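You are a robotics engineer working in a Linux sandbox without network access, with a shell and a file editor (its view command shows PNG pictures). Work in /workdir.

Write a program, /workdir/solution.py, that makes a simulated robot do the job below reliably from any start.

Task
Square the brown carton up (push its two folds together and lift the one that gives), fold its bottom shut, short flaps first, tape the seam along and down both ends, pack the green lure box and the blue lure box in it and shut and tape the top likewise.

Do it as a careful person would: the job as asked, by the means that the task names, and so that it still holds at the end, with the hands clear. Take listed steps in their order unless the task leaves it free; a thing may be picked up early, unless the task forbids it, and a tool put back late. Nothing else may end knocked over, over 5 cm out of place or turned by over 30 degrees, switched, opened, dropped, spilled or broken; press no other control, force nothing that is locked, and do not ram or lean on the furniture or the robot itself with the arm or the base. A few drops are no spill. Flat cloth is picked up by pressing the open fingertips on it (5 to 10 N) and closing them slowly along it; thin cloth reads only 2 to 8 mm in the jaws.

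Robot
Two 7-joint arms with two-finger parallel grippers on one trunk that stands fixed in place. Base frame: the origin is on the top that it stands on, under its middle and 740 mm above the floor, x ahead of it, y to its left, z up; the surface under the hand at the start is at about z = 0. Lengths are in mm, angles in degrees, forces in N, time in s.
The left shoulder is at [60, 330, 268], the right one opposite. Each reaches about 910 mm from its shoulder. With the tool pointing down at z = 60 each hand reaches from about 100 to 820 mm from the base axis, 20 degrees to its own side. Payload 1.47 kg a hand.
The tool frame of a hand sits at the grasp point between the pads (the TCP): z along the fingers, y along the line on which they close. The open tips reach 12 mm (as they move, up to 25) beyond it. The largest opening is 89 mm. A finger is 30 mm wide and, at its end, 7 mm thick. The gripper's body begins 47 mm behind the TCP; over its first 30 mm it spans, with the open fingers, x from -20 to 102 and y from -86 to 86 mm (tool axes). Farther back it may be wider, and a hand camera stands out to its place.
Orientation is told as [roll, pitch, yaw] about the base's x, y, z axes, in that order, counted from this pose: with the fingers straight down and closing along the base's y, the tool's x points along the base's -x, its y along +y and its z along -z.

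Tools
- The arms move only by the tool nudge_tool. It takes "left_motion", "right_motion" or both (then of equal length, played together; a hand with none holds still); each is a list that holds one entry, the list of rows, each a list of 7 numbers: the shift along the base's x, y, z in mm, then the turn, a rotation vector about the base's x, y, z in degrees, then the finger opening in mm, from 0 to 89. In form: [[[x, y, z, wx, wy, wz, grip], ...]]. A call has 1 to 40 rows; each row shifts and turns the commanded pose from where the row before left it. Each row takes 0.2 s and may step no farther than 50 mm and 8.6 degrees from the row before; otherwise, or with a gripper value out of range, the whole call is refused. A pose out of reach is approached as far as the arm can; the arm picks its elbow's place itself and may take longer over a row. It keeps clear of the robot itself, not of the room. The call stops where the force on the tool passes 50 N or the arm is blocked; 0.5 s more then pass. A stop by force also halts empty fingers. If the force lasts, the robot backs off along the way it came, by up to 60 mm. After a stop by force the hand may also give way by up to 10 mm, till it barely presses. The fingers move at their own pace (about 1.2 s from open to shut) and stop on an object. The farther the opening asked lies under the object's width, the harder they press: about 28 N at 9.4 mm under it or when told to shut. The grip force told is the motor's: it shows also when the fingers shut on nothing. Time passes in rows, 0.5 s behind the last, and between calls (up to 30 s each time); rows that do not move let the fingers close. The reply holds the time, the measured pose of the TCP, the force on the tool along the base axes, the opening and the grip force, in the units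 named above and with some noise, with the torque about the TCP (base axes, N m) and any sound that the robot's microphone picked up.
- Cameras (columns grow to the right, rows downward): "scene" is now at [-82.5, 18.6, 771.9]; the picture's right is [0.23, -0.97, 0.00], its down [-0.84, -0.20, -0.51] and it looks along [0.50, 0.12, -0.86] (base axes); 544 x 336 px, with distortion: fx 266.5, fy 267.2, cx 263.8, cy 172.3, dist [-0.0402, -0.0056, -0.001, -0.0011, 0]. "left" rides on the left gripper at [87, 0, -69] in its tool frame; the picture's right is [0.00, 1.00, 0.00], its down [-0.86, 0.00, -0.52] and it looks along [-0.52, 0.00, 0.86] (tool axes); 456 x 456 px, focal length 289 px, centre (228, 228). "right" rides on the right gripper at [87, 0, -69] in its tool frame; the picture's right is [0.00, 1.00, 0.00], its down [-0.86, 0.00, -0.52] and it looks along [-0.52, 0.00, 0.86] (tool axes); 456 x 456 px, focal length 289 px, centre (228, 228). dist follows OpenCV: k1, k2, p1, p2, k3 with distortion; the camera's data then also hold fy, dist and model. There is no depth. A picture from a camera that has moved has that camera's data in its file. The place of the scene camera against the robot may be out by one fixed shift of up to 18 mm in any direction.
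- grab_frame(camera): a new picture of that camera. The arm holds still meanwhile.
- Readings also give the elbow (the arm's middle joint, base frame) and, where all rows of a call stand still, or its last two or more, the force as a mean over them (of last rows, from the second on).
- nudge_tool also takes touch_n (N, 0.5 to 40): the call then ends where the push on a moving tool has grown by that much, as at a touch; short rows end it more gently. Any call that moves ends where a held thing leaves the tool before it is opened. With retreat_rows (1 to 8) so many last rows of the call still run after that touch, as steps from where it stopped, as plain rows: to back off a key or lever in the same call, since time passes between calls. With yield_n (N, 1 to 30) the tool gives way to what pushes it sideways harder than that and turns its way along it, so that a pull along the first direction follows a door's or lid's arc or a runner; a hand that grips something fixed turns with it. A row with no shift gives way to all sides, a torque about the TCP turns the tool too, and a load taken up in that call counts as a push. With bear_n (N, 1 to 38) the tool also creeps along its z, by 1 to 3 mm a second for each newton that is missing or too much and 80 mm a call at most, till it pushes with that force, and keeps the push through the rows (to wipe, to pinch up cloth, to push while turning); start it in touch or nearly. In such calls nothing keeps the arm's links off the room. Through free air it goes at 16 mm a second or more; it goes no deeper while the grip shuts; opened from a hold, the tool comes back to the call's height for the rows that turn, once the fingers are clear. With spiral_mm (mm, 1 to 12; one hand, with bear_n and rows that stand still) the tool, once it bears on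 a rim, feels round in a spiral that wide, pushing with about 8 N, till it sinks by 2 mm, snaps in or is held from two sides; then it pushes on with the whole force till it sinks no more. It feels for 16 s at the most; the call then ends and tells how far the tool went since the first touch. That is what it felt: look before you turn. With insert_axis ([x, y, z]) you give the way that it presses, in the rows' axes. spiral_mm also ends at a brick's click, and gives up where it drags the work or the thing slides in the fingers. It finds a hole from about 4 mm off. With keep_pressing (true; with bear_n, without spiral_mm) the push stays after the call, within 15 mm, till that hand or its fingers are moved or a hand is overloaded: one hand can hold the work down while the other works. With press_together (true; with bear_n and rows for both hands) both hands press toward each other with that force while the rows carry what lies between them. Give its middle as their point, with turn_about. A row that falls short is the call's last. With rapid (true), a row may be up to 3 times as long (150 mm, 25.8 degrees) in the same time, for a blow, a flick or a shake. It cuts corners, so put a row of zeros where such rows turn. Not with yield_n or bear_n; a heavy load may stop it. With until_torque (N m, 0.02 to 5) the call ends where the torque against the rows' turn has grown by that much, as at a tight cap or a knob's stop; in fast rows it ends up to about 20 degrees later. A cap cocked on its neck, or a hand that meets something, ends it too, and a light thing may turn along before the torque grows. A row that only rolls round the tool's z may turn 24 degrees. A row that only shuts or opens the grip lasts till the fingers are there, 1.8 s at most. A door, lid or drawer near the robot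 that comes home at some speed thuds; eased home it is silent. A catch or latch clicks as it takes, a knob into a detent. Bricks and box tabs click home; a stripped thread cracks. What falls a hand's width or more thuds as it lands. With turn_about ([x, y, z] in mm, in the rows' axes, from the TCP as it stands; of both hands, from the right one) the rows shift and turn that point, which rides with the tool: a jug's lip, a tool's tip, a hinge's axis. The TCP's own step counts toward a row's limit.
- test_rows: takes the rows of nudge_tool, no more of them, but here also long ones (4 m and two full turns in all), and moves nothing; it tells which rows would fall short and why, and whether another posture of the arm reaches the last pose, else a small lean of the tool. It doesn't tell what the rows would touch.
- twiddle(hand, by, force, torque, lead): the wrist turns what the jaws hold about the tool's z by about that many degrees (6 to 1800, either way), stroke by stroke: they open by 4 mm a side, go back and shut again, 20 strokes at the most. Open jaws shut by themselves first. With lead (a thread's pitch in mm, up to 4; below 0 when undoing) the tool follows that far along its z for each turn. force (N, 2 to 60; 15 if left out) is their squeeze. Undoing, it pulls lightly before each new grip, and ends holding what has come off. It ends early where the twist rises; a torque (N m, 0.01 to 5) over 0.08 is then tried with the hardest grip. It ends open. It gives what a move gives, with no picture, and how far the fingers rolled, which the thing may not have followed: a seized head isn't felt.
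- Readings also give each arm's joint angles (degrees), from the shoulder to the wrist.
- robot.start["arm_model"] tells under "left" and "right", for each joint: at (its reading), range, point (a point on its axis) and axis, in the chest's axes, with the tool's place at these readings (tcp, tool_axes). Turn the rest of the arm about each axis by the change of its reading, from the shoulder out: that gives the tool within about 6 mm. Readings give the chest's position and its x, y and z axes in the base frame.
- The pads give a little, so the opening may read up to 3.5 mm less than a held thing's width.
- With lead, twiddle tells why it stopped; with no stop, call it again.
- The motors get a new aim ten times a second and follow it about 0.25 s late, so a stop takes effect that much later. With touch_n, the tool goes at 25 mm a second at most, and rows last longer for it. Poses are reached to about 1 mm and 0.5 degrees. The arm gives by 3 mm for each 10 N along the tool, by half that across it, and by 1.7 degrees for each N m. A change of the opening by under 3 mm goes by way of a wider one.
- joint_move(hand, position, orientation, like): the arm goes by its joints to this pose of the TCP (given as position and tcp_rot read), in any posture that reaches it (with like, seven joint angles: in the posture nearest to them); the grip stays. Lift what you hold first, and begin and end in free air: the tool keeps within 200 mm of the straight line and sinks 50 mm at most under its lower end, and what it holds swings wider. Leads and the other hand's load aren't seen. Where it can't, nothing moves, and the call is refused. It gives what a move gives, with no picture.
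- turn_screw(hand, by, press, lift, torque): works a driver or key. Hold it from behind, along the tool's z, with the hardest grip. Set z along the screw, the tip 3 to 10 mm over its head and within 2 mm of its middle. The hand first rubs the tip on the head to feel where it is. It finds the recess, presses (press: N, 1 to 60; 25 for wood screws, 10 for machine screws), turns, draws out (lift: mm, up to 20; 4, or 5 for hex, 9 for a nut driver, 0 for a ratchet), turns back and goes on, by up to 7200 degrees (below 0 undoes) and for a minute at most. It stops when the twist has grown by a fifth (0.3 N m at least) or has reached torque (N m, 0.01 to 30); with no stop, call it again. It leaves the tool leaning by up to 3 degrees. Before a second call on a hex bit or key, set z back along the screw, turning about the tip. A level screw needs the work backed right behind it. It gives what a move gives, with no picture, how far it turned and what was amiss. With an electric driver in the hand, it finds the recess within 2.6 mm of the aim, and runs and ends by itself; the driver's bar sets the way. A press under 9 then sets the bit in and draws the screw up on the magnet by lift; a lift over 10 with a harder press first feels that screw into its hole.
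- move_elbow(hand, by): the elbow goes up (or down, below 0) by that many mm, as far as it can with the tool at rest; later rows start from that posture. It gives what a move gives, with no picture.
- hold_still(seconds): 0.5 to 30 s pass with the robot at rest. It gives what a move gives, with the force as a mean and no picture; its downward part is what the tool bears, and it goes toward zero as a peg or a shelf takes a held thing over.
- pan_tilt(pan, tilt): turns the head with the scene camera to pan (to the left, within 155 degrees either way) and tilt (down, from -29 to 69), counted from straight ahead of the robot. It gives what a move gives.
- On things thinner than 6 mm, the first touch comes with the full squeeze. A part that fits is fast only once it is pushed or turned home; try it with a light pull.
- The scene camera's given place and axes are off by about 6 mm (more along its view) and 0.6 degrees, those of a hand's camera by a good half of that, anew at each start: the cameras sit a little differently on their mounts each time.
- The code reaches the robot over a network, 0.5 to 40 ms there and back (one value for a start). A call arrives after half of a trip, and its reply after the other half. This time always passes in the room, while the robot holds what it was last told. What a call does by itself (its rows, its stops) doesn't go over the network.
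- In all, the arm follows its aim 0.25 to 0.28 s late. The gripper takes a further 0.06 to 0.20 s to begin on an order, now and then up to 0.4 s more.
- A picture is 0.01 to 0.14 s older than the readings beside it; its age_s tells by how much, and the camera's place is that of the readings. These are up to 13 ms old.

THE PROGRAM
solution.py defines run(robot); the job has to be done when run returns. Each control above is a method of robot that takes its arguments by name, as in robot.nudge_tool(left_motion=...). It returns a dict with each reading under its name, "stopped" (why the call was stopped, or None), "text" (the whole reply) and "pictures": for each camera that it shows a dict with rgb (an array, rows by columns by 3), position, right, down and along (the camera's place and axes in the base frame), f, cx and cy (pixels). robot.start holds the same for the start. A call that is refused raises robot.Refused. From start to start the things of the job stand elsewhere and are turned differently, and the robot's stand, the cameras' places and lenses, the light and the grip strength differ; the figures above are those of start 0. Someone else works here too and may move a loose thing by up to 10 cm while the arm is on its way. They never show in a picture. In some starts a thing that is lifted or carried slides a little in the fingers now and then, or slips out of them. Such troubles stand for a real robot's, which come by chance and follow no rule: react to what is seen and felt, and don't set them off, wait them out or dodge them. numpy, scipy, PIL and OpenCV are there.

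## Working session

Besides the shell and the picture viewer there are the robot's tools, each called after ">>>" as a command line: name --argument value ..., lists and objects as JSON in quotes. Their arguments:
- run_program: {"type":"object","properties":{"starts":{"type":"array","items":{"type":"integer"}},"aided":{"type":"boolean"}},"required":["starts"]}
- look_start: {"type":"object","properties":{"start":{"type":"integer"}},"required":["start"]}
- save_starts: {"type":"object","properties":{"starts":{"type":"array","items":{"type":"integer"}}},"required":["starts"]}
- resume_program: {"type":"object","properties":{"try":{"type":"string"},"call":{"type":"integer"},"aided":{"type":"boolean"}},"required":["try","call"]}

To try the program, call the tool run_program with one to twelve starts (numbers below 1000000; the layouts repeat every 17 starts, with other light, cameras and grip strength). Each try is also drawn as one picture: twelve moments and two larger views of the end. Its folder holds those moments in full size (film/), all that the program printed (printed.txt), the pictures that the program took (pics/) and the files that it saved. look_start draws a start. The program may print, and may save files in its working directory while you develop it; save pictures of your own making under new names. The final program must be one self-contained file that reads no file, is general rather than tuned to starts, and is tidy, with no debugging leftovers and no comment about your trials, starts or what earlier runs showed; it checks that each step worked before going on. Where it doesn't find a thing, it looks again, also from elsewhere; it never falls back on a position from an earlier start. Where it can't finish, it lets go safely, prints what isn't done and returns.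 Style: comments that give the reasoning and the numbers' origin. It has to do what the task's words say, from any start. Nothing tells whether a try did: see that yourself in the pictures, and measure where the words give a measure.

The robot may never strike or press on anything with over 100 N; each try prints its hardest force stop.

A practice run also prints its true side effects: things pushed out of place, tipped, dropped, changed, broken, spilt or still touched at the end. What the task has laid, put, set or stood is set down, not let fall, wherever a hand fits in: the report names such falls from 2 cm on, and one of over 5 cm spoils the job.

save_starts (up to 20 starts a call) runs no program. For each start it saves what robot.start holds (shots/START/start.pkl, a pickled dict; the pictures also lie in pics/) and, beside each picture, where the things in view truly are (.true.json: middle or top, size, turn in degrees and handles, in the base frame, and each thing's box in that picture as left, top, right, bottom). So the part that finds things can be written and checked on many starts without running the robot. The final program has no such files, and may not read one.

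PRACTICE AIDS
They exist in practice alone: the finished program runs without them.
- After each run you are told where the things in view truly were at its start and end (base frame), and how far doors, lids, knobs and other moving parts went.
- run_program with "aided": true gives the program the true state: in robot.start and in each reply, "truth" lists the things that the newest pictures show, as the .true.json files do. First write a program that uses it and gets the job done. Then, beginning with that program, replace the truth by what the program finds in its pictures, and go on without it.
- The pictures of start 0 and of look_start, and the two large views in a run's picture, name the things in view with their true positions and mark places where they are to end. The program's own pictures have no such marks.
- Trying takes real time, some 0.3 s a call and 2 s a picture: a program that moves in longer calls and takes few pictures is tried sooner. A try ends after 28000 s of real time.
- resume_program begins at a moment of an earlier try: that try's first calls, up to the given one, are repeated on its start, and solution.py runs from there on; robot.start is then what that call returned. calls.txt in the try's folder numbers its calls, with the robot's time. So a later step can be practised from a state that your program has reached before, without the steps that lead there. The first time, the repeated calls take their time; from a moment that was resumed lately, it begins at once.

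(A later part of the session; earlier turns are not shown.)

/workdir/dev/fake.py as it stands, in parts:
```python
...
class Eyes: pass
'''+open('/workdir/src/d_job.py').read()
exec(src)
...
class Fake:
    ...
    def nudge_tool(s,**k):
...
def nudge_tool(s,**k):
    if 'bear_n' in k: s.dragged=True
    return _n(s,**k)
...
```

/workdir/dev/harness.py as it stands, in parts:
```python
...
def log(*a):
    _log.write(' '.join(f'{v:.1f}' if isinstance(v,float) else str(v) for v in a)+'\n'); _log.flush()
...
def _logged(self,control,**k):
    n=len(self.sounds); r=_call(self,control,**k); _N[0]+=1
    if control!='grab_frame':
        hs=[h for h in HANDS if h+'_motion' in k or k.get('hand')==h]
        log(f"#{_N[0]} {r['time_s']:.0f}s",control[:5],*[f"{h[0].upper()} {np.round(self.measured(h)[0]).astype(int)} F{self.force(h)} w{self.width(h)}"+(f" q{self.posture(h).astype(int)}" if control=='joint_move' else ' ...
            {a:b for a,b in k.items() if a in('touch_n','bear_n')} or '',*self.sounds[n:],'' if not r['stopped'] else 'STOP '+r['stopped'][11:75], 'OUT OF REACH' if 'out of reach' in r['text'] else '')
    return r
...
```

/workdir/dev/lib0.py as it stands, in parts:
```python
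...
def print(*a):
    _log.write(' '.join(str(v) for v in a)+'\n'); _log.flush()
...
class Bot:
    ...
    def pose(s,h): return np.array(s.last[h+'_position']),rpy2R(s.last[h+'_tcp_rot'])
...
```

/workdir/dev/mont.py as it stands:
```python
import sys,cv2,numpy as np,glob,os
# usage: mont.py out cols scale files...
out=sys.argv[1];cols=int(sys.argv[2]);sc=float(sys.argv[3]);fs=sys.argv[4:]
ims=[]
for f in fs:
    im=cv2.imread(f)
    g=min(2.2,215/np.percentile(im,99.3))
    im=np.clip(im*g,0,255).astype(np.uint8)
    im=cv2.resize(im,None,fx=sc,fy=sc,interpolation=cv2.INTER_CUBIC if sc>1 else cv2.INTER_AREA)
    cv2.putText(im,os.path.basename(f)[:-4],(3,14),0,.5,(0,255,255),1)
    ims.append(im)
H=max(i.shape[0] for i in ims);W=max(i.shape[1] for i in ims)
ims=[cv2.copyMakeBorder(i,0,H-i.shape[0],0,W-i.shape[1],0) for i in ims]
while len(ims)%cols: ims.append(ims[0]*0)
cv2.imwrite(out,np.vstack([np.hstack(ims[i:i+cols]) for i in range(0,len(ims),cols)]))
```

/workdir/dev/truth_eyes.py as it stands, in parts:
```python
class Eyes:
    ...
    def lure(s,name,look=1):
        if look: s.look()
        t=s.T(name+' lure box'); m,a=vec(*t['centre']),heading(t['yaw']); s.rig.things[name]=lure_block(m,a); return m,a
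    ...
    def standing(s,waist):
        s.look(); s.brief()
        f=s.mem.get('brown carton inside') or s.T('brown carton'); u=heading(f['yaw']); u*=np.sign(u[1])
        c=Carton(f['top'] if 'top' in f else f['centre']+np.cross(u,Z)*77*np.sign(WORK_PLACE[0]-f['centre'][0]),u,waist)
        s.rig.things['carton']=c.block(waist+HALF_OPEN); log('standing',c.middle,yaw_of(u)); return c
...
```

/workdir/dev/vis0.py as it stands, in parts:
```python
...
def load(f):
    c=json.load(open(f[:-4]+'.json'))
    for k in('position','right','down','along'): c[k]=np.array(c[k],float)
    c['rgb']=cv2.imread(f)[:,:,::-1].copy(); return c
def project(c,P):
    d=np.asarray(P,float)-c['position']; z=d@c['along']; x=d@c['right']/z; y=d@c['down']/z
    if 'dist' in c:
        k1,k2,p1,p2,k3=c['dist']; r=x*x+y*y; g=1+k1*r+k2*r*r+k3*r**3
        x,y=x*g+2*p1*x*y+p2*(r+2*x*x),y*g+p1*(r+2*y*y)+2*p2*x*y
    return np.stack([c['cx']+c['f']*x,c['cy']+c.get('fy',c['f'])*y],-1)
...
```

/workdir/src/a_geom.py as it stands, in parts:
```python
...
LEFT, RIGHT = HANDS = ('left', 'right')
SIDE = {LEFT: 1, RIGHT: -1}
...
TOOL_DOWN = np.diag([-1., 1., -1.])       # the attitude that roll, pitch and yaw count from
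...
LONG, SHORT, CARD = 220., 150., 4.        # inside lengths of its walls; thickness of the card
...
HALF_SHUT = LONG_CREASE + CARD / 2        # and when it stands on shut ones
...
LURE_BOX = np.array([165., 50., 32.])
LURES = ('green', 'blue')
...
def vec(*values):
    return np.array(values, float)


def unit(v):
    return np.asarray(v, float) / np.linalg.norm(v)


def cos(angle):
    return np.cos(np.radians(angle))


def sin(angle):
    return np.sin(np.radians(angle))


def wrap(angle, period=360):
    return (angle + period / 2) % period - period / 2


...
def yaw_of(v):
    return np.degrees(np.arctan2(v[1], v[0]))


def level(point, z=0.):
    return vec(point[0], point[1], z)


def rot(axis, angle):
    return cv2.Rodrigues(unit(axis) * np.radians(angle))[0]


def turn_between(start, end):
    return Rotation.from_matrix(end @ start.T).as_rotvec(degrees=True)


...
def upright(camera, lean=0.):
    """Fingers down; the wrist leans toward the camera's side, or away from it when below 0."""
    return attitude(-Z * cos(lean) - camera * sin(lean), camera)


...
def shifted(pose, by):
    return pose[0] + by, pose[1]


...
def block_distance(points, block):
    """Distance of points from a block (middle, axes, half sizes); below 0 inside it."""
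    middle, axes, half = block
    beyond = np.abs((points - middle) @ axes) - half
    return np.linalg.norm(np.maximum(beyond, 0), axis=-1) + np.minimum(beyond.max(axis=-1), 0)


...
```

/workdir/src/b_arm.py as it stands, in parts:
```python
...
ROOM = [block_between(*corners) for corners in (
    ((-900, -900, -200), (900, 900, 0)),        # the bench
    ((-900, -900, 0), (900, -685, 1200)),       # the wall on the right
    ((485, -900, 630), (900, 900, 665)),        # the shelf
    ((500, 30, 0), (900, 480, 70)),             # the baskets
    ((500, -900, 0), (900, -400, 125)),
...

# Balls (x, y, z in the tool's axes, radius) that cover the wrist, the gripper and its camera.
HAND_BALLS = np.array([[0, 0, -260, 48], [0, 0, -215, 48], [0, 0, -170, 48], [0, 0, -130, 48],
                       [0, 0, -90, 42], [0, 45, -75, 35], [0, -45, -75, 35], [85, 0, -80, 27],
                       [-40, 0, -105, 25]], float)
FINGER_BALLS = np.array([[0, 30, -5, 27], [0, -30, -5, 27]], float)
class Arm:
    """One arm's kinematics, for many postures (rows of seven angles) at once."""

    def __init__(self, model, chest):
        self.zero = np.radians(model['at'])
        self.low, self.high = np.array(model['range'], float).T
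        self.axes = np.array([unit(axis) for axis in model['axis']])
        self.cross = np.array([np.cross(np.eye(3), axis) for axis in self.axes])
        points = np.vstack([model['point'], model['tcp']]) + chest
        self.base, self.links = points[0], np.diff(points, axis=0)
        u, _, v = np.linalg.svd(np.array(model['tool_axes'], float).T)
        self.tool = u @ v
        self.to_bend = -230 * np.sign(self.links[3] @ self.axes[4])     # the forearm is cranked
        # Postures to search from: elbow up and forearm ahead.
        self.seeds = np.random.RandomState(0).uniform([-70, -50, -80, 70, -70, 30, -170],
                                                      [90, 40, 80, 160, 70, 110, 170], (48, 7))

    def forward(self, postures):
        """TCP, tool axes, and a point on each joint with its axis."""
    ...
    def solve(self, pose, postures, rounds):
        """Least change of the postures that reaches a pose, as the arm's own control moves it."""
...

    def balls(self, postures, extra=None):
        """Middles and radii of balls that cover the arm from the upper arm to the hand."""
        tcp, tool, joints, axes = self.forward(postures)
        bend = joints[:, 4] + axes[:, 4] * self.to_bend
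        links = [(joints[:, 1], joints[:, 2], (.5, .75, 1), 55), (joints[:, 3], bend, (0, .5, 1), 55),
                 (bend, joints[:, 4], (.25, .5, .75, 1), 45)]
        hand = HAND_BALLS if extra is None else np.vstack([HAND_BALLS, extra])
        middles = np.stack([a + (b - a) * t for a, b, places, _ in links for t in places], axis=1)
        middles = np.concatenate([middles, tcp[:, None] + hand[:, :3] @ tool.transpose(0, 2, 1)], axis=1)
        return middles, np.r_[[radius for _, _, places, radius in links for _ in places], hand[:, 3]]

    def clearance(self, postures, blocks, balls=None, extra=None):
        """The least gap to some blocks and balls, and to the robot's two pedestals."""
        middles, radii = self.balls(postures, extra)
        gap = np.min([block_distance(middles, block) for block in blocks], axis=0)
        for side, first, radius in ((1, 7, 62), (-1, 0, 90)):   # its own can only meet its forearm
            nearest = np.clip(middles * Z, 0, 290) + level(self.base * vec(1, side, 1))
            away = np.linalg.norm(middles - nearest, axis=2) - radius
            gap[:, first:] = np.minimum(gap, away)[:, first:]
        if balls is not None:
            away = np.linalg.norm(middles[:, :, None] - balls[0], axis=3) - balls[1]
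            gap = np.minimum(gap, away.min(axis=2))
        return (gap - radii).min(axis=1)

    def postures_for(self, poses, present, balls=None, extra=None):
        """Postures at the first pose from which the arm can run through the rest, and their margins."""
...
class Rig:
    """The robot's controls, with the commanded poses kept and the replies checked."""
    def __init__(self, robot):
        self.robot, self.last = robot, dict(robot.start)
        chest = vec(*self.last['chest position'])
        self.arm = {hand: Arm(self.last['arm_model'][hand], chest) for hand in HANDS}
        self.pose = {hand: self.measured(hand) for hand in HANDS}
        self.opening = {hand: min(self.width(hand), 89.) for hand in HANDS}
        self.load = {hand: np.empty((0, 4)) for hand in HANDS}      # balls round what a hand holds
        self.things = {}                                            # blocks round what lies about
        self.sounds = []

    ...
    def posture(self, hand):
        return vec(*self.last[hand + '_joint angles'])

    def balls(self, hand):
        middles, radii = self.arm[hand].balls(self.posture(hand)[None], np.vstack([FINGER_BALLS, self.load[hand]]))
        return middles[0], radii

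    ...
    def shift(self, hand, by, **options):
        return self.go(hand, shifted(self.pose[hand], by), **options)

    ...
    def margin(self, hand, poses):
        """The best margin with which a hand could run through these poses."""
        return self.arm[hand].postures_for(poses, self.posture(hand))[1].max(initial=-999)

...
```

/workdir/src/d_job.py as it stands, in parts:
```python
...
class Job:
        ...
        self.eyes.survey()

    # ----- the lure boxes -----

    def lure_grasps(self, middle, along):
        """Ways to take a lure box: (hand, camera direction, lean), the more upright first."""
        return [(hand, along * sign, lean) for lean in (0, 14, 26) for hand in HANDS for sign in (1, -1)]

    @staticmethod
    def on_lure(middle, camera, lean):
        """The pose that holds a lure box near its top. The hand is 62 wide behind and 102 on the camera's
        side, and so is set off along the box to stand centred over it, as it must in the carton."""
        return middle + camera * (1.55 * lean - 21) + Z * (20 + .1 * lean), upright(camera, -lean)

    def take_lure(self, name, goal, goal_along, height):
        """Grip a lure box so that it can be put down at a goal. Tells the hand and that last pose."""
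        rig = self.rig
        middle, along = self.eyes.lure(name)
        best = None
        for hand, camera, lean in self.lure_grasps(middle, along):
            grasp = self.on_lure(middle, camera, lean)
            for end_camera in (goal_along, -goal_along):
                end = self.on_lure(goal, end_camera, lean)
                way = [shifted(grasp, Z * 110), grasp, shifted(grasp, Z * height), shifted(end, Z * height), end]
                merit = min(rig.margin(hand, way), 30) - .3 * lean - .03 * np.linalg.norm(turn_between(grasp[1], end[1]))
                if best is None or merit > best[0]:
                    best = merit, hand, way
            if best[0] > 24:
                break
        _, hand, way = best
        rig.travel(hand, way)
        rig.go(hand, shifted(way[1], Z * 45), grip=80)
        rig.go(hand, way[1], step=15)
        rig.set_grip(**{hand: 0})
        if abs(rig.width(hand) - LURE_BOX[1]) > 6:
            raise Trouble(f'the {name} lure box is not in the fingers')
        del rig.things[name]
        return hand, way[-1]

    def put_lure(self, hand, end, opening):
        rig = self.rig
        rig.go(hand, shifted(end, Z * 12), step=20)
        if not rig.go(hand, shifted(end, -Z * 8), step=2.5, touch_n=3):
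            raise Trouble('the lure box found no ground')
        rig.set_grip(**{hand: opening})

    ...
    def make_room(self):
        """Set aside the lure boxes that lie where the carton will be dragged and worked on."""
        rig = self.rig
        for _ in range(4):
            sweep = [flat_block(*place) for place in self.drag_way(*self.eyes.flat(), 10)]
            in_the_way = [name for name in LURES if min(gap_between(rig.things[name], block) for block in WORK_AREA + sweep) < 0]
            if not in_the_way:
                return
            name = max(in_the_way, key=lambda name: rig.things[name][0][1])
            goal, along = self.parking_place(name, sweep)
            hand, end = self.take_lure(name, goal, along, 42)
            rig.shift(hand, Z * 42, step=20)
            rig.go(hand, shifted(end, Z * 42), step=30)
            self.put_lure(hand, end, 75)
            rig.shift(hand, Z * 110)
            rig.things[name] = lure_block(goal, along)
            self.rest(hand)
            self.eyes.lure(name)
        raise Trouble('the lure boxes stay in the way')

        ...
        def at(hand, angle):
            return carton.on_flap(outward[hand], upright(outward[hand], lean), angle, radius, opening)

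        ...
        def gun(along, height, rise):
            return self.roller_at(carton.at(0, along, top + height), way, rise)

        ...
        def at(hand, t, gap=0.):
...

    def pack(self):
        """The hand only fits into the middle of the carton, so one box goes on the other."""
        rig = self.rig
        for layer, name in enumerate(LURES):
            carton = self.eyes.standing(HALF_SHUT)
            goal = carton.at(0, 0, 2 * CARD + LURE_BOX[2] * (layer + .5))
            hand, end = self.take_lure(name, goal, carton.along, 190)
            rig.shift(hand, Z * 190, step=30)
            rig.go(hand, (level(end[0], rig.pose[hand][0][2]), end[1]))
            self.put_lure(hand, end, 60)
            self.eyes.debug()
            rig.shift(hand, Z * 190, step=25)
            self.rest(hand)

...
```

```bash
cd /workdir; python3 - <<'E'
p='src/d_job.py'; s=open(p).read()
a=s.index("    def lure_grasps("); b=s.index("        _, hand, way = best")
s=s[:a]+'''    @staticmethod
    def on_lure(middle, camera, lean):
        """The pose that holds a lure box across its width, with the pads 18 mm down its sides."""
        return middle + Z * (20 + .1 * lean), upright(camera, -lean)

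    def take_lure(self, name, goals, height, leans=(0,)):
        """Grip a lure box so that it can be put down at one of some goals (middle, camera direction).

        Tells the hand and that last pose."""
        rig = self.rig
        middle, along = self.eyes.lure(name)
        best = None
        for lean, hand, camera in itertools.product(leans, HANDS, (along, -along)):
            grasp = self.on_lure(middle, camera, lean)
            for goal in goals:
                end = self.on_lure(*goal, lean)
                way = [shifted(grasp, Z * 110), grasp, shifted(grasp, Z * height), shifted(end, Z * height), end]
                merit = min(rig.margin(hand, way), 30) - .3 * lean - .03 * np.linalg.norm(turn_between(grasp[1], end[1]))
                if best is None or merit > best[0]:
                    best = merit, hand, way
            if best[0] > 24:
                break
'''+s[b:]
s=s.replace("self.take_lure(name, goal, along, 42)","self.take_lure(name, [(level(goal, LURE_BOX[2] / 2), along * sign) for sign in (1, -1)], 42, (0, 14, 26))")
a=s.index("    def pack("); b=s.index("            rig.shift(hand, Z * 190, step=30)")
s=s[:a]+'''    def pack(self):
        """The knuckles are as wide as the carton, and would lift it on their way out. So the hand goes
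        in turned by 30 degrees, which leaves 4 mm on each side, and one box lies on the other."""
        rig = self.rig
        turns = [(sign, yaw) for sign in (1, -1) for yaw in (30, -30)]
        for layer, name in enumerate(LURES):
            carton = self.eyes.standing(HALF_SHUT)
            goals = [(carton.at(0, -6 * sign, 2 * CARD + LURE_BOX[2] * (layer + .5)), rot(Z, yaw) @ carton.along * sign)
                     for sign, yaw in turns]
            hand, end = self.take_lure(name, goals, 190)
            yaw = 30 * np.sign(wrap(yaw_of(end[1][:, 0]) - yaw_of(carton.along), 180))
            turns = [(1, yaw), (-1, yaw)]
'''+s[b:]
s=s.replace("self.put_lure(hand, end, 60)","self.put_lure(hand, end, 56)")
open(p,'w').write(s)
E
cd dev; ./b 9 99 213
```

```text
ok
```

>>> resume_program --try "051_start7" --call 213 --aided true

```text
start 7: the program ran to its end; ended at 431 s after 10 calls; force stops 0; side effects: zander box is still touched; picture: runs/053_start7/film.png
truly, at the start (base frame, mm): green lure box middle [192.0, 120.0, 16.0], turned 162.0 degrees; brown carton inside top [113.0, -149.0, 79.0], turned -72.0 degrees; blue lure box middle [249.0, 267.0, 16.0], turned 92.0 degrees; carton leaflet middle [596.0, -173.0, 133.0], turned -96.0 degrees; brown carton back top flap middle [272.0, -254.0, 11.0], turned to 0.0 degrees (shut 90.0, open 0.0); yellow wiping cloth middle [581.0, 176.0, 22.0]; brown carton back wall middle [195.0, -280.0, 11.0], turned to 178.0 degrees (shut 90.0, open 0.0); brown carton front top flap middle [225.0, -112.0, 2.0], turned to 0.0 degrees (shut 90.0, open 0.0); brown carton left top flap middle [210.0, -80.0, 8.0], turned to 0.0 degrees (shut 90.0, open 0.0); red sock middle [437.0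, 363.0, 22.0]; red tape gun middle [275.0, -505.0, 29.0], turned 17.0 degrees; washing basket middle [622.0, 264.0, 25.0], turned -90.0 degrees; brown carton back bottom flap middle [118.0, -305.0, 11.0], turned to 0.0 degrees (shut 90.0, open 0.0); brown carton left wall middle [137.0, -104.0, 8.0], turned to 2.0 degrees (shut 90.0, open 0.0); blue wiping cloth middle [623.0, 319.0, 21.0]
truly, at the end (base frame, mm): brown carton middle [379.0, -35.0, 45.0], turned -90.0 degrees; green lure box middle [102.0, 124.0, 191.0], turned -180.0 degrees; brown carton inside top [302.0, -35.0, 8.0], turned -90.0 degrees; blue lure box middle [249.0, 267.0, 16.0], turned 92.0 degrees; brown carton back top flap middle [226.0, -35.0, 127.0], turned to 0.6 degrees (shut 90.0, open 0.0); brown carton left top flap middle [302.0, 77.0, 122.0], turned to 0.3 degrees (shut 90.0, open 0.0); brown carton back wall middle [225.0, -35.0, 45.0], turned to 90.1 degrees (shut 90.0, open 0.0); brown carton left wall middle [302.0, 77.0, 45.0], turned to 89.9 degrees (shut 90.0, open 0.0); brown carton left bottom flap middle [302.0, 39.0, 6.0], turned to 89.9 degrees (shut 90.0, open 0.0); brown carton back bottom flap middle [263.0, -35.0, 2.0], turned to 89.9 degrees (shut 90.0, open 0.0); brown carton front top flap middle [379.0, -35.0, 126.0], turned to 0.3 degrees (shut 90.0, open 0.0); red sock middle [437.0, 363.0, 22.0]; brown carton right top flap middle [302.0, -147.0, 122.0], turned to -0.0 degrees (shut 90.0, open 0.0); brown carton front bottom flap middle [341.0, -35.0, 2.0], turned to 90.2 degrees (shut 90.0, open 0.0); brown carton right bottom flap middle [302.0, -109.0, 6.0], turned to 89.9 degrees (shut 90.0, open 0.0); brown carton right wall middle [302.0, -147.0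, 45.0], turned to 89.9 degrees (shut 90.0, open 0.0)
truly, parts that move: brown carton back top flap turns from 90 (shut) to 0 (open) degrees: 0 at the start, 0 to 0.6 on the way, 0.6 at the end; brown carton back wall turns from 90 (shut) to 0 (open) degrees: 178 at the start, 90.1 to 178 on the way, 90.1 at the end; brown carton front top flap turns from 90 (shut) to 0 (open) degrees: 0 at the start, 0 to 0.3 on the way, 0.3 at the end; brown carton left top flap turns from 90 (shut) to 0 (open) degrees: 0 at the start, 0 to 0.3 on the way, 0.3 at the end; brown carton back bottom flap turns from 90 (shut) to 0 (open) degrees: 0 at the start, 0 to 89.9 on the way, 89.9 at the end; brown carton left wall turns from 90 (shut) to 0 (open) degrees: 2 at the start, 2 to 89.9 on the way, 89.9 at the end; brown carton right top flap turns from 90 (shut) to 0 (open) degrees: -0 at the start, -0 to -0 on the way, -0 at the end; brown carton right wall turns from 90 (shut) to 0 (open) degrees: 89.9 at the start, 89.9 to 89.9 on the way, 89.9 at the end
```

```bash
cd /workdir/dev; W=130 ./pr | head -90
```

```text
/workdir/runs/053_start7
===== 9 pack the lure boxes call 214
  T brown@[379,-35,45]y-90.0t90 in@[302.0,-35.0,8.0]y-90.0
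standing [302. -35.   0.] 90.0
#217 422s joint R [248  29 363] F[ 0.9  0.3 -0.3] w59.4 q[ 66 -25   2 124 -14  67 -51]   
#218 424s joint R [100 118 145] F[-0.3  0.1  0.1] w59.4 q[ 74   2  10 128   0  48 -94]   
#219 426s nudge R [ 99 122  82] F[ 0.8 -0.4 -0.5] w79.6   
#220 427s nudge R [ 98 123  37] F[-0.2  0.3  0. ] w79.6   
#221 429s nudge R [ 98 123  37] F[ 0.5  0.1 -0.4] w49.2   
#222 431s nudge R [100 124 212] F[-0.2  0.5 -0.9] w49.2   OUT OF REACH
    if FIRST<=i<=LAST: log('=====',i,name,'call',_N[0]); step()     rig.shift(hand, Z * 190, step=30)     return self.go(hand, shi
  T bbf:89.9 brown@[379,-35,45]y-90.0t90 bw:90.1@[225,-35,45] fbf:90.2 in@[302.0,-35.0,8.0]y-90.0 lbf:89.9 rbf:89.9
```

```bash
cd /workdir/dev; python3 - <<'E'
p='harness.py'; s=open(p).read()
s=s.replace("'OUT OF REACH' if 'out of reach' in r['text'] else '')","'')\n        if 'out of reach' in r['text']: log('   !!',[l for l in r['text'].split('\\n') if 'out of reach' in l],self.posture(LEFT),self.posture(RIGHT))")
open(p,'w').write(s)
E
tail -3 ../runs/053_start7/calls.txt | cut -c1-400; python3 mont.py ../v/a.png 2 1 ../runs/053_start7/film/11*.png ../runs/053_start7/film/end*.png 2>/dev/null || python3 mont.py ../v/a.png 1 1.3 ../runs/053_start7/film/11*.png
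```

```text
221 428.7 s nudge_tool
222 430.7 s nudge_tool
223 430.7 s grab_frame
```

View /workdir/v/a.png

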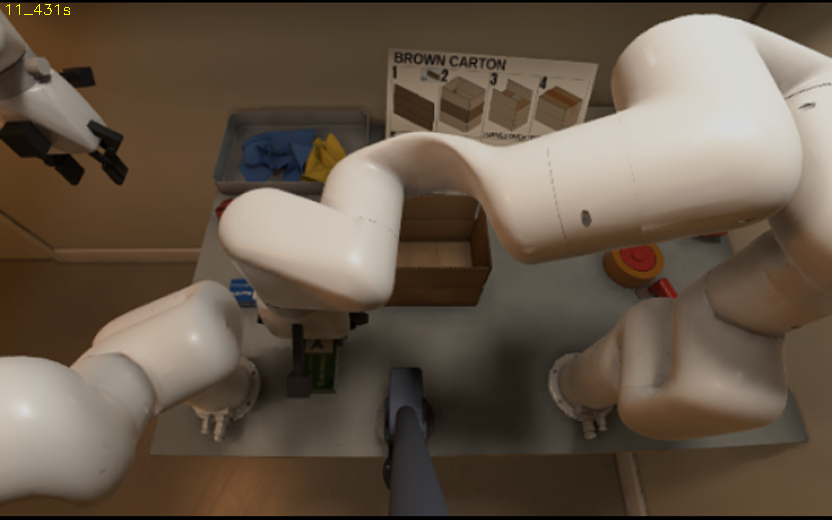

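```bash
cd /workdir/dev; cat > x1.py <<'E'
def pack(self):
    rig=self.rig
    for rows in ([[0,0,190,0,0,0,0]],[[0,-20,190,0,0,0,0]],[[0,-40,250,0,0,0,0]],[[0,0,100,0,0,0,0],[0,80,0,0,0,0,0]],[[0,-60,100,0,0,0,0],[-100,0,0,0,0,0,0]],[[20,0,100,0,0,0,0],[200,-160,90,0,0,60,0]]):
        r=rig.robot.test_rows(right_motion=[rows]); log(rows,[k for k in r],r['text'])
    r=rig.robot.nudge_tool(right_motion=[[[0,0,30,0,0,0,0]]*7]); log(r['text'])
Job.pack=pack
E
./b 9 9 221 x1.py
```

```text
ok
```

>>> resume_program --try "053_start7" --call 221

```text
start 7: the program ran to its end; ended at 429 s after 2 calls; force stops 0; side effects: zander box is still touched; picture: runs/054_start7/film.png
truly, at the start (base frame, mm): green lure box middle [192.0, 120.0, 16.0], turned 162.0 degrees; brown carton inside top [113.0, -149.0, 79.0], turned -72.0 degrees; blue lure box middle [249.0, 267.0, 16.0], turned 92.0 degrees; carton leaflet middle [596.0, -173.0, 133.0], turned -96.0 degrees; brown carton back top flap middle [272.0, -254.0, 11.0], turned to 0.0 degrees (shut 90.0, open 0.0); yellow wiping cloth middle [581.0, 176.0, 22.0]; brown carton back wall middle [195.0, -280.0, 11.0], turned to 178.0 degrees (shut 90.0, open 0.0); brown carton front top flap middle [225.0, -112.0, 2.0], turned to 0.0 degrees (shut 90.0, open 0.0); brown carton left top flap middle [210.0, -80.0, 8.0], turned to 0.0 degrees (shut 90.0, open 0.0); red sock middle [437.0, 363.0, 22.0]; red tape gun middle [275.0, -505.0, 29.0], turned 17.0 degrees; washing basket middle [622.0, 264.0, 25.0], turned -90.0 degrees; brown carton back bottom flap middle [118.0, -305.0, 11.0], turned to 0.0 degrees (shut 90.0, open 0.0); brown carton left wall middle [137.0, -104.0, 8.0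], turned to 2.0 degrees (shut 90.0, open 0.0); blue wiping cloth middle [623.0, 319.0, 21.0]
truly, at the end (base frame, mm): brown carton middle [379.0, -35.0, 45.0], turned -90.0 degrees; green lure box middle [100.0, 123.0, 16.0], turned -180.0 degrees; brown carton inside top [302.0, -35.0, 8.0], turned -90.0 degrees; blue lure box middle [249.0, 267.0, 16.0], turned 92.0 degrees; brown carton back wall middle [225.0, -35.0, 45.0], turned to 90.1 degrees (shut 90.0, open 0.0); brown carton left wall middle [302.0, 77.0, 45.0], turned to 89.9 degrees (shut 90.0, open 0.0); brown carton back top flap middle [226.0, -35.0, 127.0], turned to 0.6 degrees (shut 90.0, open 0.0); brown carton left top flap middle [302.0, 77.0, 122.0], turned to 0.3 degrees (shut 90.0, open 0.0); brown carton back bottom flap middle [263.0, -35.0, 2.0], turned to 89.9 degrees (shut 90.0, open 0.0); brown carton front bottom flap middle [341.0, -35.0, 2.0], turned to 90.2 degrees (shut 90.0, open 0.0); brown carton right bottom flap middle [302.0, -109.0, 6.0], turned to 89.9 degrees (shut 90.0, open 0.0); brown carton front top flap middle [379.0, -35.0, 126.0], turned to 0.3 degrees (shut 90.0, open 0.0); brown carton right wall middle [302.0, -147.0, 45.0], turned to 89.9 degrees (shut 90.0, open 0.0); red sock middle [437.0, 363.0, 22.0]; brown carton right top flap middle [302.0, -147.0, 122.0], turned to -0.0 degrees (shut 90.0, open 0.0)
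truly, parts that move: brown carton back top flap turns from 90 (shut) to 0 (open) degrees: 0 at the start, 0 to 0.6 on the way, 0.6 at the end; brown carton back wall turns from 90 (shut) to 0 (open) degrees: 178 at the start, 90.1 to 178 on the way, 90.1 at the end; brown carton front top flap turns from 90 (shut) to 0 (open) degrees: 0 at the start, 0 to 0.3 on the way, 0.3 at the end; brown carton left top flap turns from 90 (shut) to 0 (open) degrees: 0 at the start, 0 to 0.3 on the way, 0.3 at the end; brown carton back bottom flap turns from 90 (shut) to 0 (open) degrees: 0 at the start, 0 to 89.9 on the way, 89.9 at the end; brown carton left wall turns from 90 (shut) to 0 (open) degrees: 2 at the start, 2 to 89.9 on the way, 89.9 at the end; brown carton right top flap turns from 90 (shut) to 0 (open) degrees: -0 at the start, -0 to -0 on the way, -0 at the end; brown carton right wall turns from 90 (shut) to 0 (open) degrees: 89.9 at the start, 89.9 to 89.9 on the way, 89.9 at the end
```

```bash
cd /workdir/dev; W=600 ./pr | head -50
```

```text
/workdir/runs/054_start7
Traceback (most recent call last):     if FIRST: prepare(job)     for n in LURES: e.lure(n,0)     t=s.T(name+' lure box'); m,a=vec(*t['centre']),heading(t['yaw']); s.rig.things[name]=lure_block(m,a); return m,a     def T(s,key): return next(t for n,t in s.mem.items() if n.endswith(key)) StopIteration 
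```

>>> resume_program --try "053_start7" --call 221 --aided true

```text
start 7: the program ran to its end; ended at 429 s after 2 calls; force stops 0; side effects: zander box is still touched; picture: runs/055_start7/film.png
truly, at the start (base frame, mm): green lure box middle [192.0, 120.0, 16.0], turned 162.0 degrees; brown carton inside top [113.0, -149.0, 79.0], turned -72.0 degrees; blue lure box middle [249.0, 267.0, 16.0], turned 92.0 degrees; carton leaflet middle [596.0, -173.0, 133.0], turned -96.0 degrees; brown carton back top flap middle [272.0, -254.0, 11.0], turned to 0.0 degrees (shut 90.0, open 0.0); yellow wiping cloth middle [581.0, 176.0, 22.0]; brown carton back wall middle [195.0, -280.0, 11.0], turned to 178.0 degrees (shut 90.0, open 0.0); brown carton front top flap middle [225.0, -112.0, 2.0], turned to 0.0 degrees (shut 90.0, open 0.0); brown carton left top flap middle [210.0, -80.0, 8.0], turned to 0.0 degrees (shut 90.0, open 0.0); red sock middle [437.0, 363.0, 22.0]; red tape gun middle [275.0, -505.0, 29.0], turned 17.0 degrees; washing basket middle [622.0, 264.0, 25.0], turned -90.0 degrees; brown carton back bottom flap middle [118.0, -305.0, 11.0], turned to 0.0 degrees (shut 90.0, open 0.0); brown carton left wall middle [137.0, -104.0, 8.0], turned to 2.0 degrees (shut 90.0, open 0.0); blue wiping cloth middle [623.0, 319.0, 21.0]
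truly, at the end (base frame, mm): brown carton middle [379.0, -35.0, 45.0], turned -90.0 degrees; green lure box middle [100.0, 123.0, 16.0], turned -180.0 degrees; blue lure box middle [249.0, 267.0, 16.0], turned 92.0 degrees; brown carton back wall middle [225.0, -35.0, 45.0], turned to 90.1 degrees (shut 90.0, open 0.0); brown carton left wall middle [302.0, 77.0, 45.0], turned to 89.9 degrees (shut 90.0, open 0.0); brown carton back top flap middle [226.0, -35.0, 127.0], turned to 0.6 degrees (shut 90.0, open 0.0); brown carton left top flap middle [302.0, 77.0, 122.0], turned to 0.3 degrees (shut 90.0, open 0.0); brown carton front top flap middle [379.0, -35.0, 126.0], turned to 0.3 degrees (shut 90.0, open 0.0); red sock middle [437.0, 363.0, 22.0]
truly, parts that move: brown carton back top flap turns from 90 (shut) to 0 (open) degrees: 0 at the start, 0 to 0.6 on the way, 0.6 at the end; brown carton back wall turns from 90 (shut) to 0 (open) degrees: 178 at the start, 90.1 to 178 on the way, 90.1 at the end; brown carton front top flap turns from 90 (shut) to 0 (open) degrees: 0 at the start, 0 to 0.3 on the way, 0.3 at the end; brown carton left top flap turns from 90 (shut) to 0 (open) degrees: 0 at the start, 0 to 0.3 on the way, 0.3 at the end; brown carton back bottom flap turns from 90 (shut) to 0 (open) degrees: 0 at the start, 0 to 0 on the way, 0 at the end; brown carton left wall turns from 90 (shut) to 0 (open) degrees: 2 at the start, 2 to 89.9 on the way, 89.9 at the end
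```

```bash
cd /workdir/dev; W=600 ./pr | head -50
```

```text
/workdir/runs/055_start7
Traceback (most recent call last):     if FIRST: prepare(job)     e.gun(0)     t=s.T('tape gun'); a=heading(t['yaw']); c=level(t['centre'])     def T(s,key): return next(t for n,t in s.mem.items() if n.endswith(key)) StopIteration 
```

```bash
cd /workdir/dev; python3 - <<'E'
p='harness.py'; s=open(p).read()
s=s.replace("""    for n in LURES: e.lure(n,0)
    e.gun(0)
""","""    for f in(lambda:e.lure('green',0),lambda:e.lure('blue',0),lambda:e.gun(0)):
        try: f()
        except StopIteration: pass
""")
open(p,'w').write(s)
E
./b 9 9 221 x1.py
```

```text
ok
```

>>> resume_program --try "053_start7" --call 221

```text
start 7: the program ran to its end; ended at 431 s after 8 calls; force stops 0; side effects: zander box is still touched; picture: runs/056_start7/film.png
truly, at the start (base frame, mm): green lure box middle [192.0, 120.0, 16.0], turned 162.0 degrees; brown carton inside top [113.0, -149.0, 79.0], turned -72.0 degrees; blue lure box middle [249.0, 267.0, 16.0], turned 92.0 degrees; carton leaflet middle [596.0, -173.0, 133.0], turned -96.0 degrees; brown carton back top flap middle [272.0, -254.0, 11.0], turned to 0.0 degrees (shut 90.0, open 0.0); yellow wiping cloth middle [581.0, 176.0, 22.0]; brown carton back wall middle [195.0, -280.0, 11.0], turned to 178.0 degrees (shut 90.0, open 0.0); brown carton front top flap middle [225.0, -112.0, 2.0], turned to 0.0 degrees (shut 90.0, open 0.0); brown carton left top flap middle [210.0, -80.0, 8.0], turned to 0.0 degrees (shut 90.0, open 0.0); red sock middle [437.0, 363.0, 22.0]; red tape gun middle [275.0, -505.0, 29.0], turned 17.0 degrees; washing basket middle [622.0, 264.0, 25.0], turned -90.0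 degrees; brown carton back bottom flap middle [118.0, -305.0, 11.0], turned to 0.0 degrees (shut 90.0, open 0.0); brown carton left wall middle [137.0, -104.0, 8.0], turned to 2.0 degrees (shut 90.0, open 0.0); blue wiping cloth middle [623.0, 319.0, 21.0]
truly, at the end (base frame, mm): brown carton middle [379.0, -35.0, 45.0], turned -90.0 degrees; green lure box middle [103.0, 123.0, 192.0], turned 180.0 degrees; blue lure box middle [249.0, 267.0, 16.0], turned 92.0 degrees; brown carton back top flap middle [226.0, -35.0, 127.0], turned to 0.6 degrees (shut 90.0, open 0.0); brown carton left top flap middle [302.0, 77.0, 122.0], turned to 0.3 degrees (shut 90.0, open 0.0); brown carton back wall middle [225.0, -35.0, 45.0], turned to 90.1 degrees (shut 90.0, open 0.0); brown carton left bottom flap middle [302.0, 39.0, 6.0], turned to 89.9 degrees (shut 90.0, open 0.0); brown carton front top flap middle [379.0, -35.0, 126.0], turned to 0.3 degrees (shut 90.0, open 0.0); brown carton right top flap middle [302.0, -147.0, 122.0], turned to -0.0 degrees (shut 90.0, open 0.0); red sock middle [437.0, 363.0, 22.0]; brown carton front bottom flap middle [341.0, -35.0, 2.0], turned to 90.2 degrees (shut 90.0, open 0.0); brown carton right bottom flap middle [302.0, -109.0, 6.0], turned to 89.9 degrees (shut 90.0, open 0.0); brown carton right wall middle [302.0, -147.0, 45.0], turned to 89.9 degrees (shut 90.0, open 0.0)
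truly, parts that move: brown carton back top flap turns from 90 (shut) to 0 (open) degrees: 0 at the start, 0 to 0.6 on the way, 0.6 at the end; brown carton back wall turns from 90 (shut) to 0 (open) degrees: 178 at the start, 90.1 to 178 on the way, 90.1 at the end; brown carton front top flap turns from 90 (shut) to 0 (open) degrees: 0 at the start, 0 to 0.3 on the way, 0.3 at the end; brown carton left top flap turns from 90 (shut) to 0 (open) degrees: 0 at the start, 0 to 0.3 on the way, 0.3 at the end; brown carton back bottom flap turns from 90 (shut) to 0 (open) degrees: 0 at the start, 0 to 0 on the way, 0 at the end; brown carton left wall turns from 90 (shut) to 0 (open) degrees: 2 at the start, 2 to 89.9 on the way, 89.9 at the end; brown carton left bottom flap turns from 90 (shut) to 0 (open) degrees: 89.9 at the start, 89.9 to 89.9 on the way, 89.9 at the end; brown carton right top flap turns from 90 (shut) to 0 (open) degrees: -0 at the start, -0 to -0 on the way, -0 at the end
```

```bash
cd /workdir/dev; W=600 ./pr | head -50
```

```text
/workdir/runs/056_start7
===== 9 pack the lure boxes call 222
[[0, 0, 190, 0, 0, 0, 0]] ['stopped', 'text', 'right hand would fall short', 'pictures'] right hand would fall short: row 1 (row 1: the arm would meet the other arm; short by 10.0 mm and 0.0 degrees; no clear posture reaches the last pose from here; it does with the tool turned by [0.0, 15.0, 0.0] degrees about the base axes)
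[[0, -20, 190, 0, 0, 0, 0]] ['stopped', 'text', 'every row is in reach', 'pictures'] every row is in reach
[[0, -40, 250, 0, 0, 0, 0]] ['stopped', 'text', 'every row is in reach', 'pictures'] every row is in reach
[[0, 0, 100, 0, 0, 0, 0], [0, 80, 0, 0, 0, 0, 0]] ['stopped', 'text', 'right hand would fall short', 'pictures'] right hand would fall short: row 2 (row 2: the arm would meet the other arm; short by 59.0 mm and 0.0 degrees; no clear posture reaches the last pose from here)
[[0, -60, 100, 0, 0, 0, 0], [-100, 0, 0, 0, 0, 0, 0]] ['stopped', 'text', 'right hand would fall short', 'pictures'] right hand would fall short: row 2 (row 2: the arm would meet the robot's body; short by 16.0 mm and 0.0 degrees; no clear posture reaches the last pose from here; it does with the tool turned by [-15.0, 0.0, 0.0] degrees about the base axes)
[[20, 0, 100, 0, 0, 0, 0], [200, -160, 90, 0, 0, 60, 0]] ['stopped', 'text', 'every row is in reach', 'pictures'] every row is in reach
time_s: 430.6
left_position: [300.1, 449.8, 329.8]
left_tcp_rot: [-0.2, -0.1, 179.9]
left_wrist_force: [-0.2, 0.2, 0.3]
left_moment: [-0.01, 0.05, 0.01]
left_width: 59.6
left_grip_force: 0.2
left_joint angles: [-28.0, -41.5, 1.1, 135.3, 0.5, 86.1, -27.3]
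left_elbow: [-74.8, 255.7, 521.3]
right_position: [101.1, 123.1, 212.6]
right_tcp_rot: [-0.1, -0.1, -0.1]
right_wrist_force: [0.0, 0.4, -1.0]
right_moment: [-0.02, -0.02, 0.02]
right_width: 49.5
right_grip_force: 23.6
right_joint angles: [71.3, -1.8, 13.5, 121.6, 0.4, 60.3, -95.3]
right_elbow: [62.9, -287.0, 558.8]
right hand out of reach, approached as far as the arm can: row 6 (row 6: the arm would meet the other arm; short by 5.0 mm and 0.0 degrees)
right joints allow a turn about the tool's z of: [20.0, 0.0]
chest position: [0.1, 0.1, 268.0]
chest axes: [[1.0, 0.0, 0.0], [0.0, 1.0, 0.0], [0.0, 0.0, 1.0]]
head pan, tilt: [0.0, 61.9]
===== end call 222
```

```bash
cd /workdir/dev; cat > ov.py <<'E'
import sys,glob; sys.argv=['x']; exec(open('/workdir/dev/fake.py').read().split("if __name__")[0]); exec(open('/workdir/dev/vis0.py').read())
r=Fake(7); rig=r.rig=Rig(r)
def draw(c,qs,S=2):
    im=np.clip(cv2.resize(c['rgb'][:,:,::-1],None,fx=S,fy=S,interpolation=cv2.INTER_CUBIC)*1.3,0,255).astype(np.uint8)
    for h,q in qs.items():
        m,rad=rig.arm[h].balls(np.array(q,float)[None],FINGER_BALLS)
        for p,R in zip(m[0],rad):
            d=p-c['position']; u=unit(np.cross(d,Z+X*.01)); v=np.cross(unit(d),u)
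            ring=np.array([p+R*(u*cos(a)+v*sin(a)) for a in range(0,360,15)])
            if ((ring-c['position'])@c['along']).min()>60: cv2.polylines(im,[(project(c,ring)*S).astype(np.int32)],True,(0,255,0),1)
        j=rig.arm[h].forward(np.array(q,float)[None])
        for k in(1,3,5):
            a=j[2][0,k]; cv2.arrowedLine(im,*[tuple((project(c,x)*S).astype(int)) for x in(a,a+j[3][0,k]*100)],(0,0,255),2)
    return im
a=draw(load(sorted(glob.glob('/workdir/runs/053_start7/pics/*scene.png'))[-1]),{LEFT:[-28,-41.5,1.1,135.3,.5,86.1,-27.3],RIGHT:[71.3,-1.8,13.5,121.6,.4,60.3,-95.3]})
b=draw(load('/workdir/shots/7/pics/000_scene.png'),{h:r.start[h+'_joint angles'] for h in HANDS})
cv2.imwrite('/workdir/v/a.png',np.vstack([a,b]))
E
python3 ov.py
```

```text
(no output)
```

View /workdir/v/a.png

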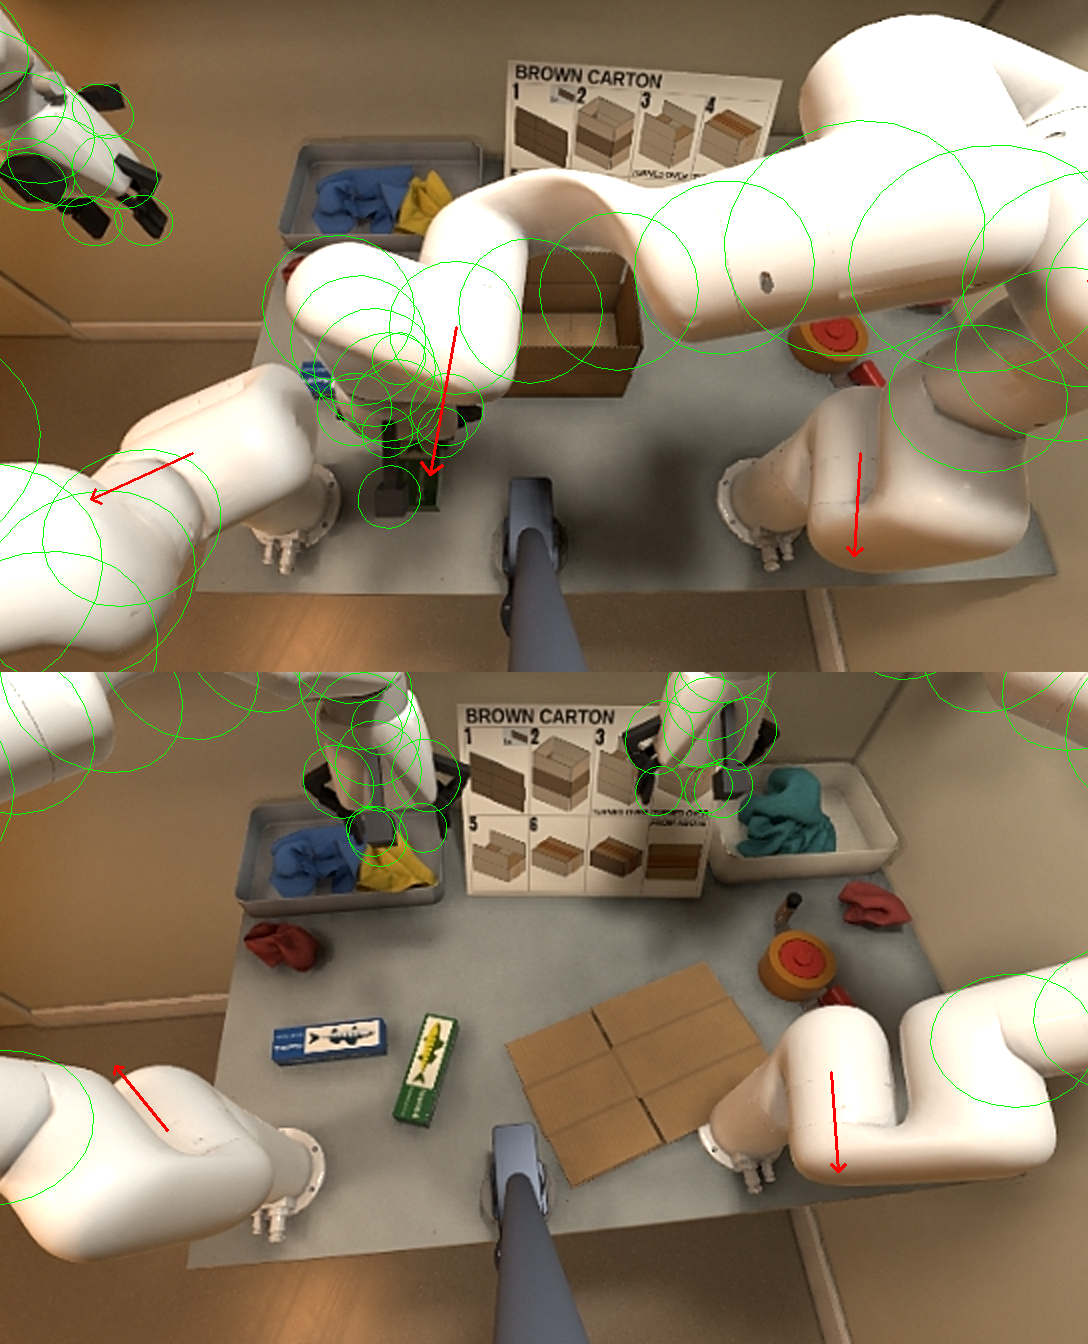

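```bash
cd /workdir; python3 - <<'E'
p='src/b_arm.py'; s=open(p).read()
s=s.replace("def __init__(self, model, chest):","def __init__(self, model, chest, side):")
s=s.replace("Arm(self.last['arm_model'][hand], chest)","Arm(self.last['arm_model'][hand], chest, SIDE[hand])")
s=s.replace("""        self.to_bend = -230 * np.sign(self.links[3] @ self.axes[4])     # the forearm is cranked
""","""        self.to_bend = -230 * np.sign(self.links[3] @ self.axes[4])     # the forearm is cranked
        straight = self.forward(np.zeros((1, 7)))[3][0]
        self.sideways = -side * np.sign(straight[1::2] @ straight[1])   # the left arm's angles are mirrored
""")
a=s.index("    def balls(self, postures, extra=None):"); b=s.index("        if balls is not None:\n            away")
s=s[:a]+'''    def balls(self, postures, extra=None):
        """Middles and radii of balls that cover the arm from the shoulder to the hand."""
        tcp, tool, joints, axes = self.forward(postures)
        bend = joints[:, 4] + axes[:, 4] * self.to_bend
        starts = np.stack([joints[:, 1], joints[:, 3], bend], axis=1)
        ends = np.stack([joints[:, 2], bend, joints[:, 4]], axis=1)
        link = ARM_BALLS[:, 0].astype(int)
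        middles = (starts[:, link] + (ends - starts)[:, link] * ARM_BALLS[:, 1:2]
                   + (axes[:, 1::2] * self.sideways[:, None])[:, link] * ARM_BALLS[:, 2:3])
        hand = HAND_BALLS if extra is None else np.vstack([HAND_BALLS, extra])
        middles = np.concatenate([middles, tcp[:, None] + hand[:, :3] @ tool.transpose(0, 2, 1)], axis=1)
        return middles, np.r_[ARM_BALLS[:, 3], hand[:, 3]]

    def clearance(self, postures, blocks, balls=None, extra=None):
        """The least gap to some blocks and balls, to the robot's two pedestals and to its own shoulder."""
        middles, radii = self.balls(postures, extra)
        gap = np.min([block_distance(middles, block) for block in blocks], axis=0)
        fore = np.count_nonzero(ARM_BALLS[:, 0] < 2) + 2        # only what lies beyond can meet its own arm
        for side, first in ((1, fore), (-1, 0)):
            nearest = np.clip(middles * Z, 0, 270) + level(self.base * vec(1, side, 1))
            gap[:, first:] = np.minimum(gap, np.linalg.norm(middles - nearest, axis=2) - 62)[:, first:]
        own = np.linalg.norm(middles[:, fore:, None] - middles[:, None, :3], axis=3) - radii[:3]
        gap[:, fore:] = np.minimum(gap[:, fore:], own.min(axis=2))
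        gap[:, :2] = 999        # the shoulder only turns on the spot
'''+s[b:]
s=s.replace('''# Balls (x, y, z in the tool's axes''','''# Balls (link, share of its length, sideways offset, radius) that cover the upper arm and the forearm's two parts.
ARM_BALLS = np.array([[0, 0, -20, 55], [0, 0, 62, 55], [0, .4, 55, 58], [0, .5, 0, 52], [0, .75, 0, 52], [0, 1, 0, 52],
                      [1, 0, -60, 55], [1, .7, -50, 50], [1, 0, 0, 52], [1, 1, 0, 50],
                      [2, .3, 0, 45], [2, .5, -45, 32], [2, .75, -60, 30], [2, 1, -45, 42], [2, 1, 25, 45]])
# Balls (x, y, z in the tool's axes''')
open(p,'w').write(s)
E
cd dev; python3 ov.py; python3 mont.py ../v/a.png 1 .8 ../v/a.png
```

```text
(no output)
```

View /workdir/v/a.png

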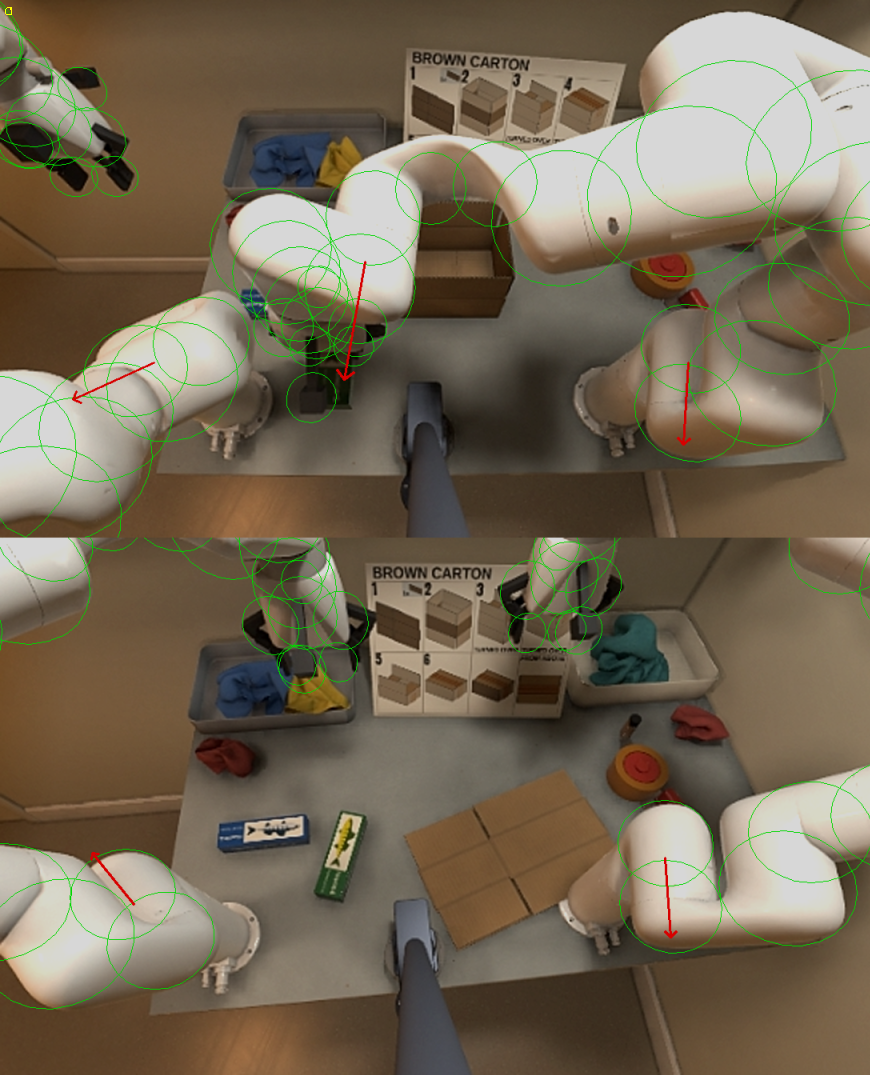

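```bash
cd /workdir; sed -i 's/\[1, 0, -60, 55\], \[1, .7, -50, 50\]/[1, 0, -76, 52], [1, .7, -58, 50]/' src/b_arm.py; cd dev; cat > g2.py <<'E'
import sys,glob; sys.argv=['x']; exec(open('/workdir/dev/fake.py').read().split("if __name__")[0])
r=Fake(7); rig=r.rig=Rig(r)
ql=vec(-28,-41.5,1.1,135.3,.5,86.1,-27.3); qr=vec(71.3,-1.8,13.5,121.6,.4,60.3,-95.3)
m,rad=rig.arm[LEFT].balls(ql[None]); A=rig.arm[RIGHT]
for p in([101,123,213],[98,144,137],[14,63,137],[98,103,227],[98,83,287]):
    q,e=A.solve((vec(*p),TOOL_DOWN),qr[None],20); print(p,A.clearance(q,ROOM,(m[0],rad)))
E
python3 g2.py
```

```text
[101, 123, 213] [20.]
[98, 144, 137] [13.]
[14, 63, 137] [-52.]
[98, 103, 227] [25.]
[98, 83, 287] [22.]
```

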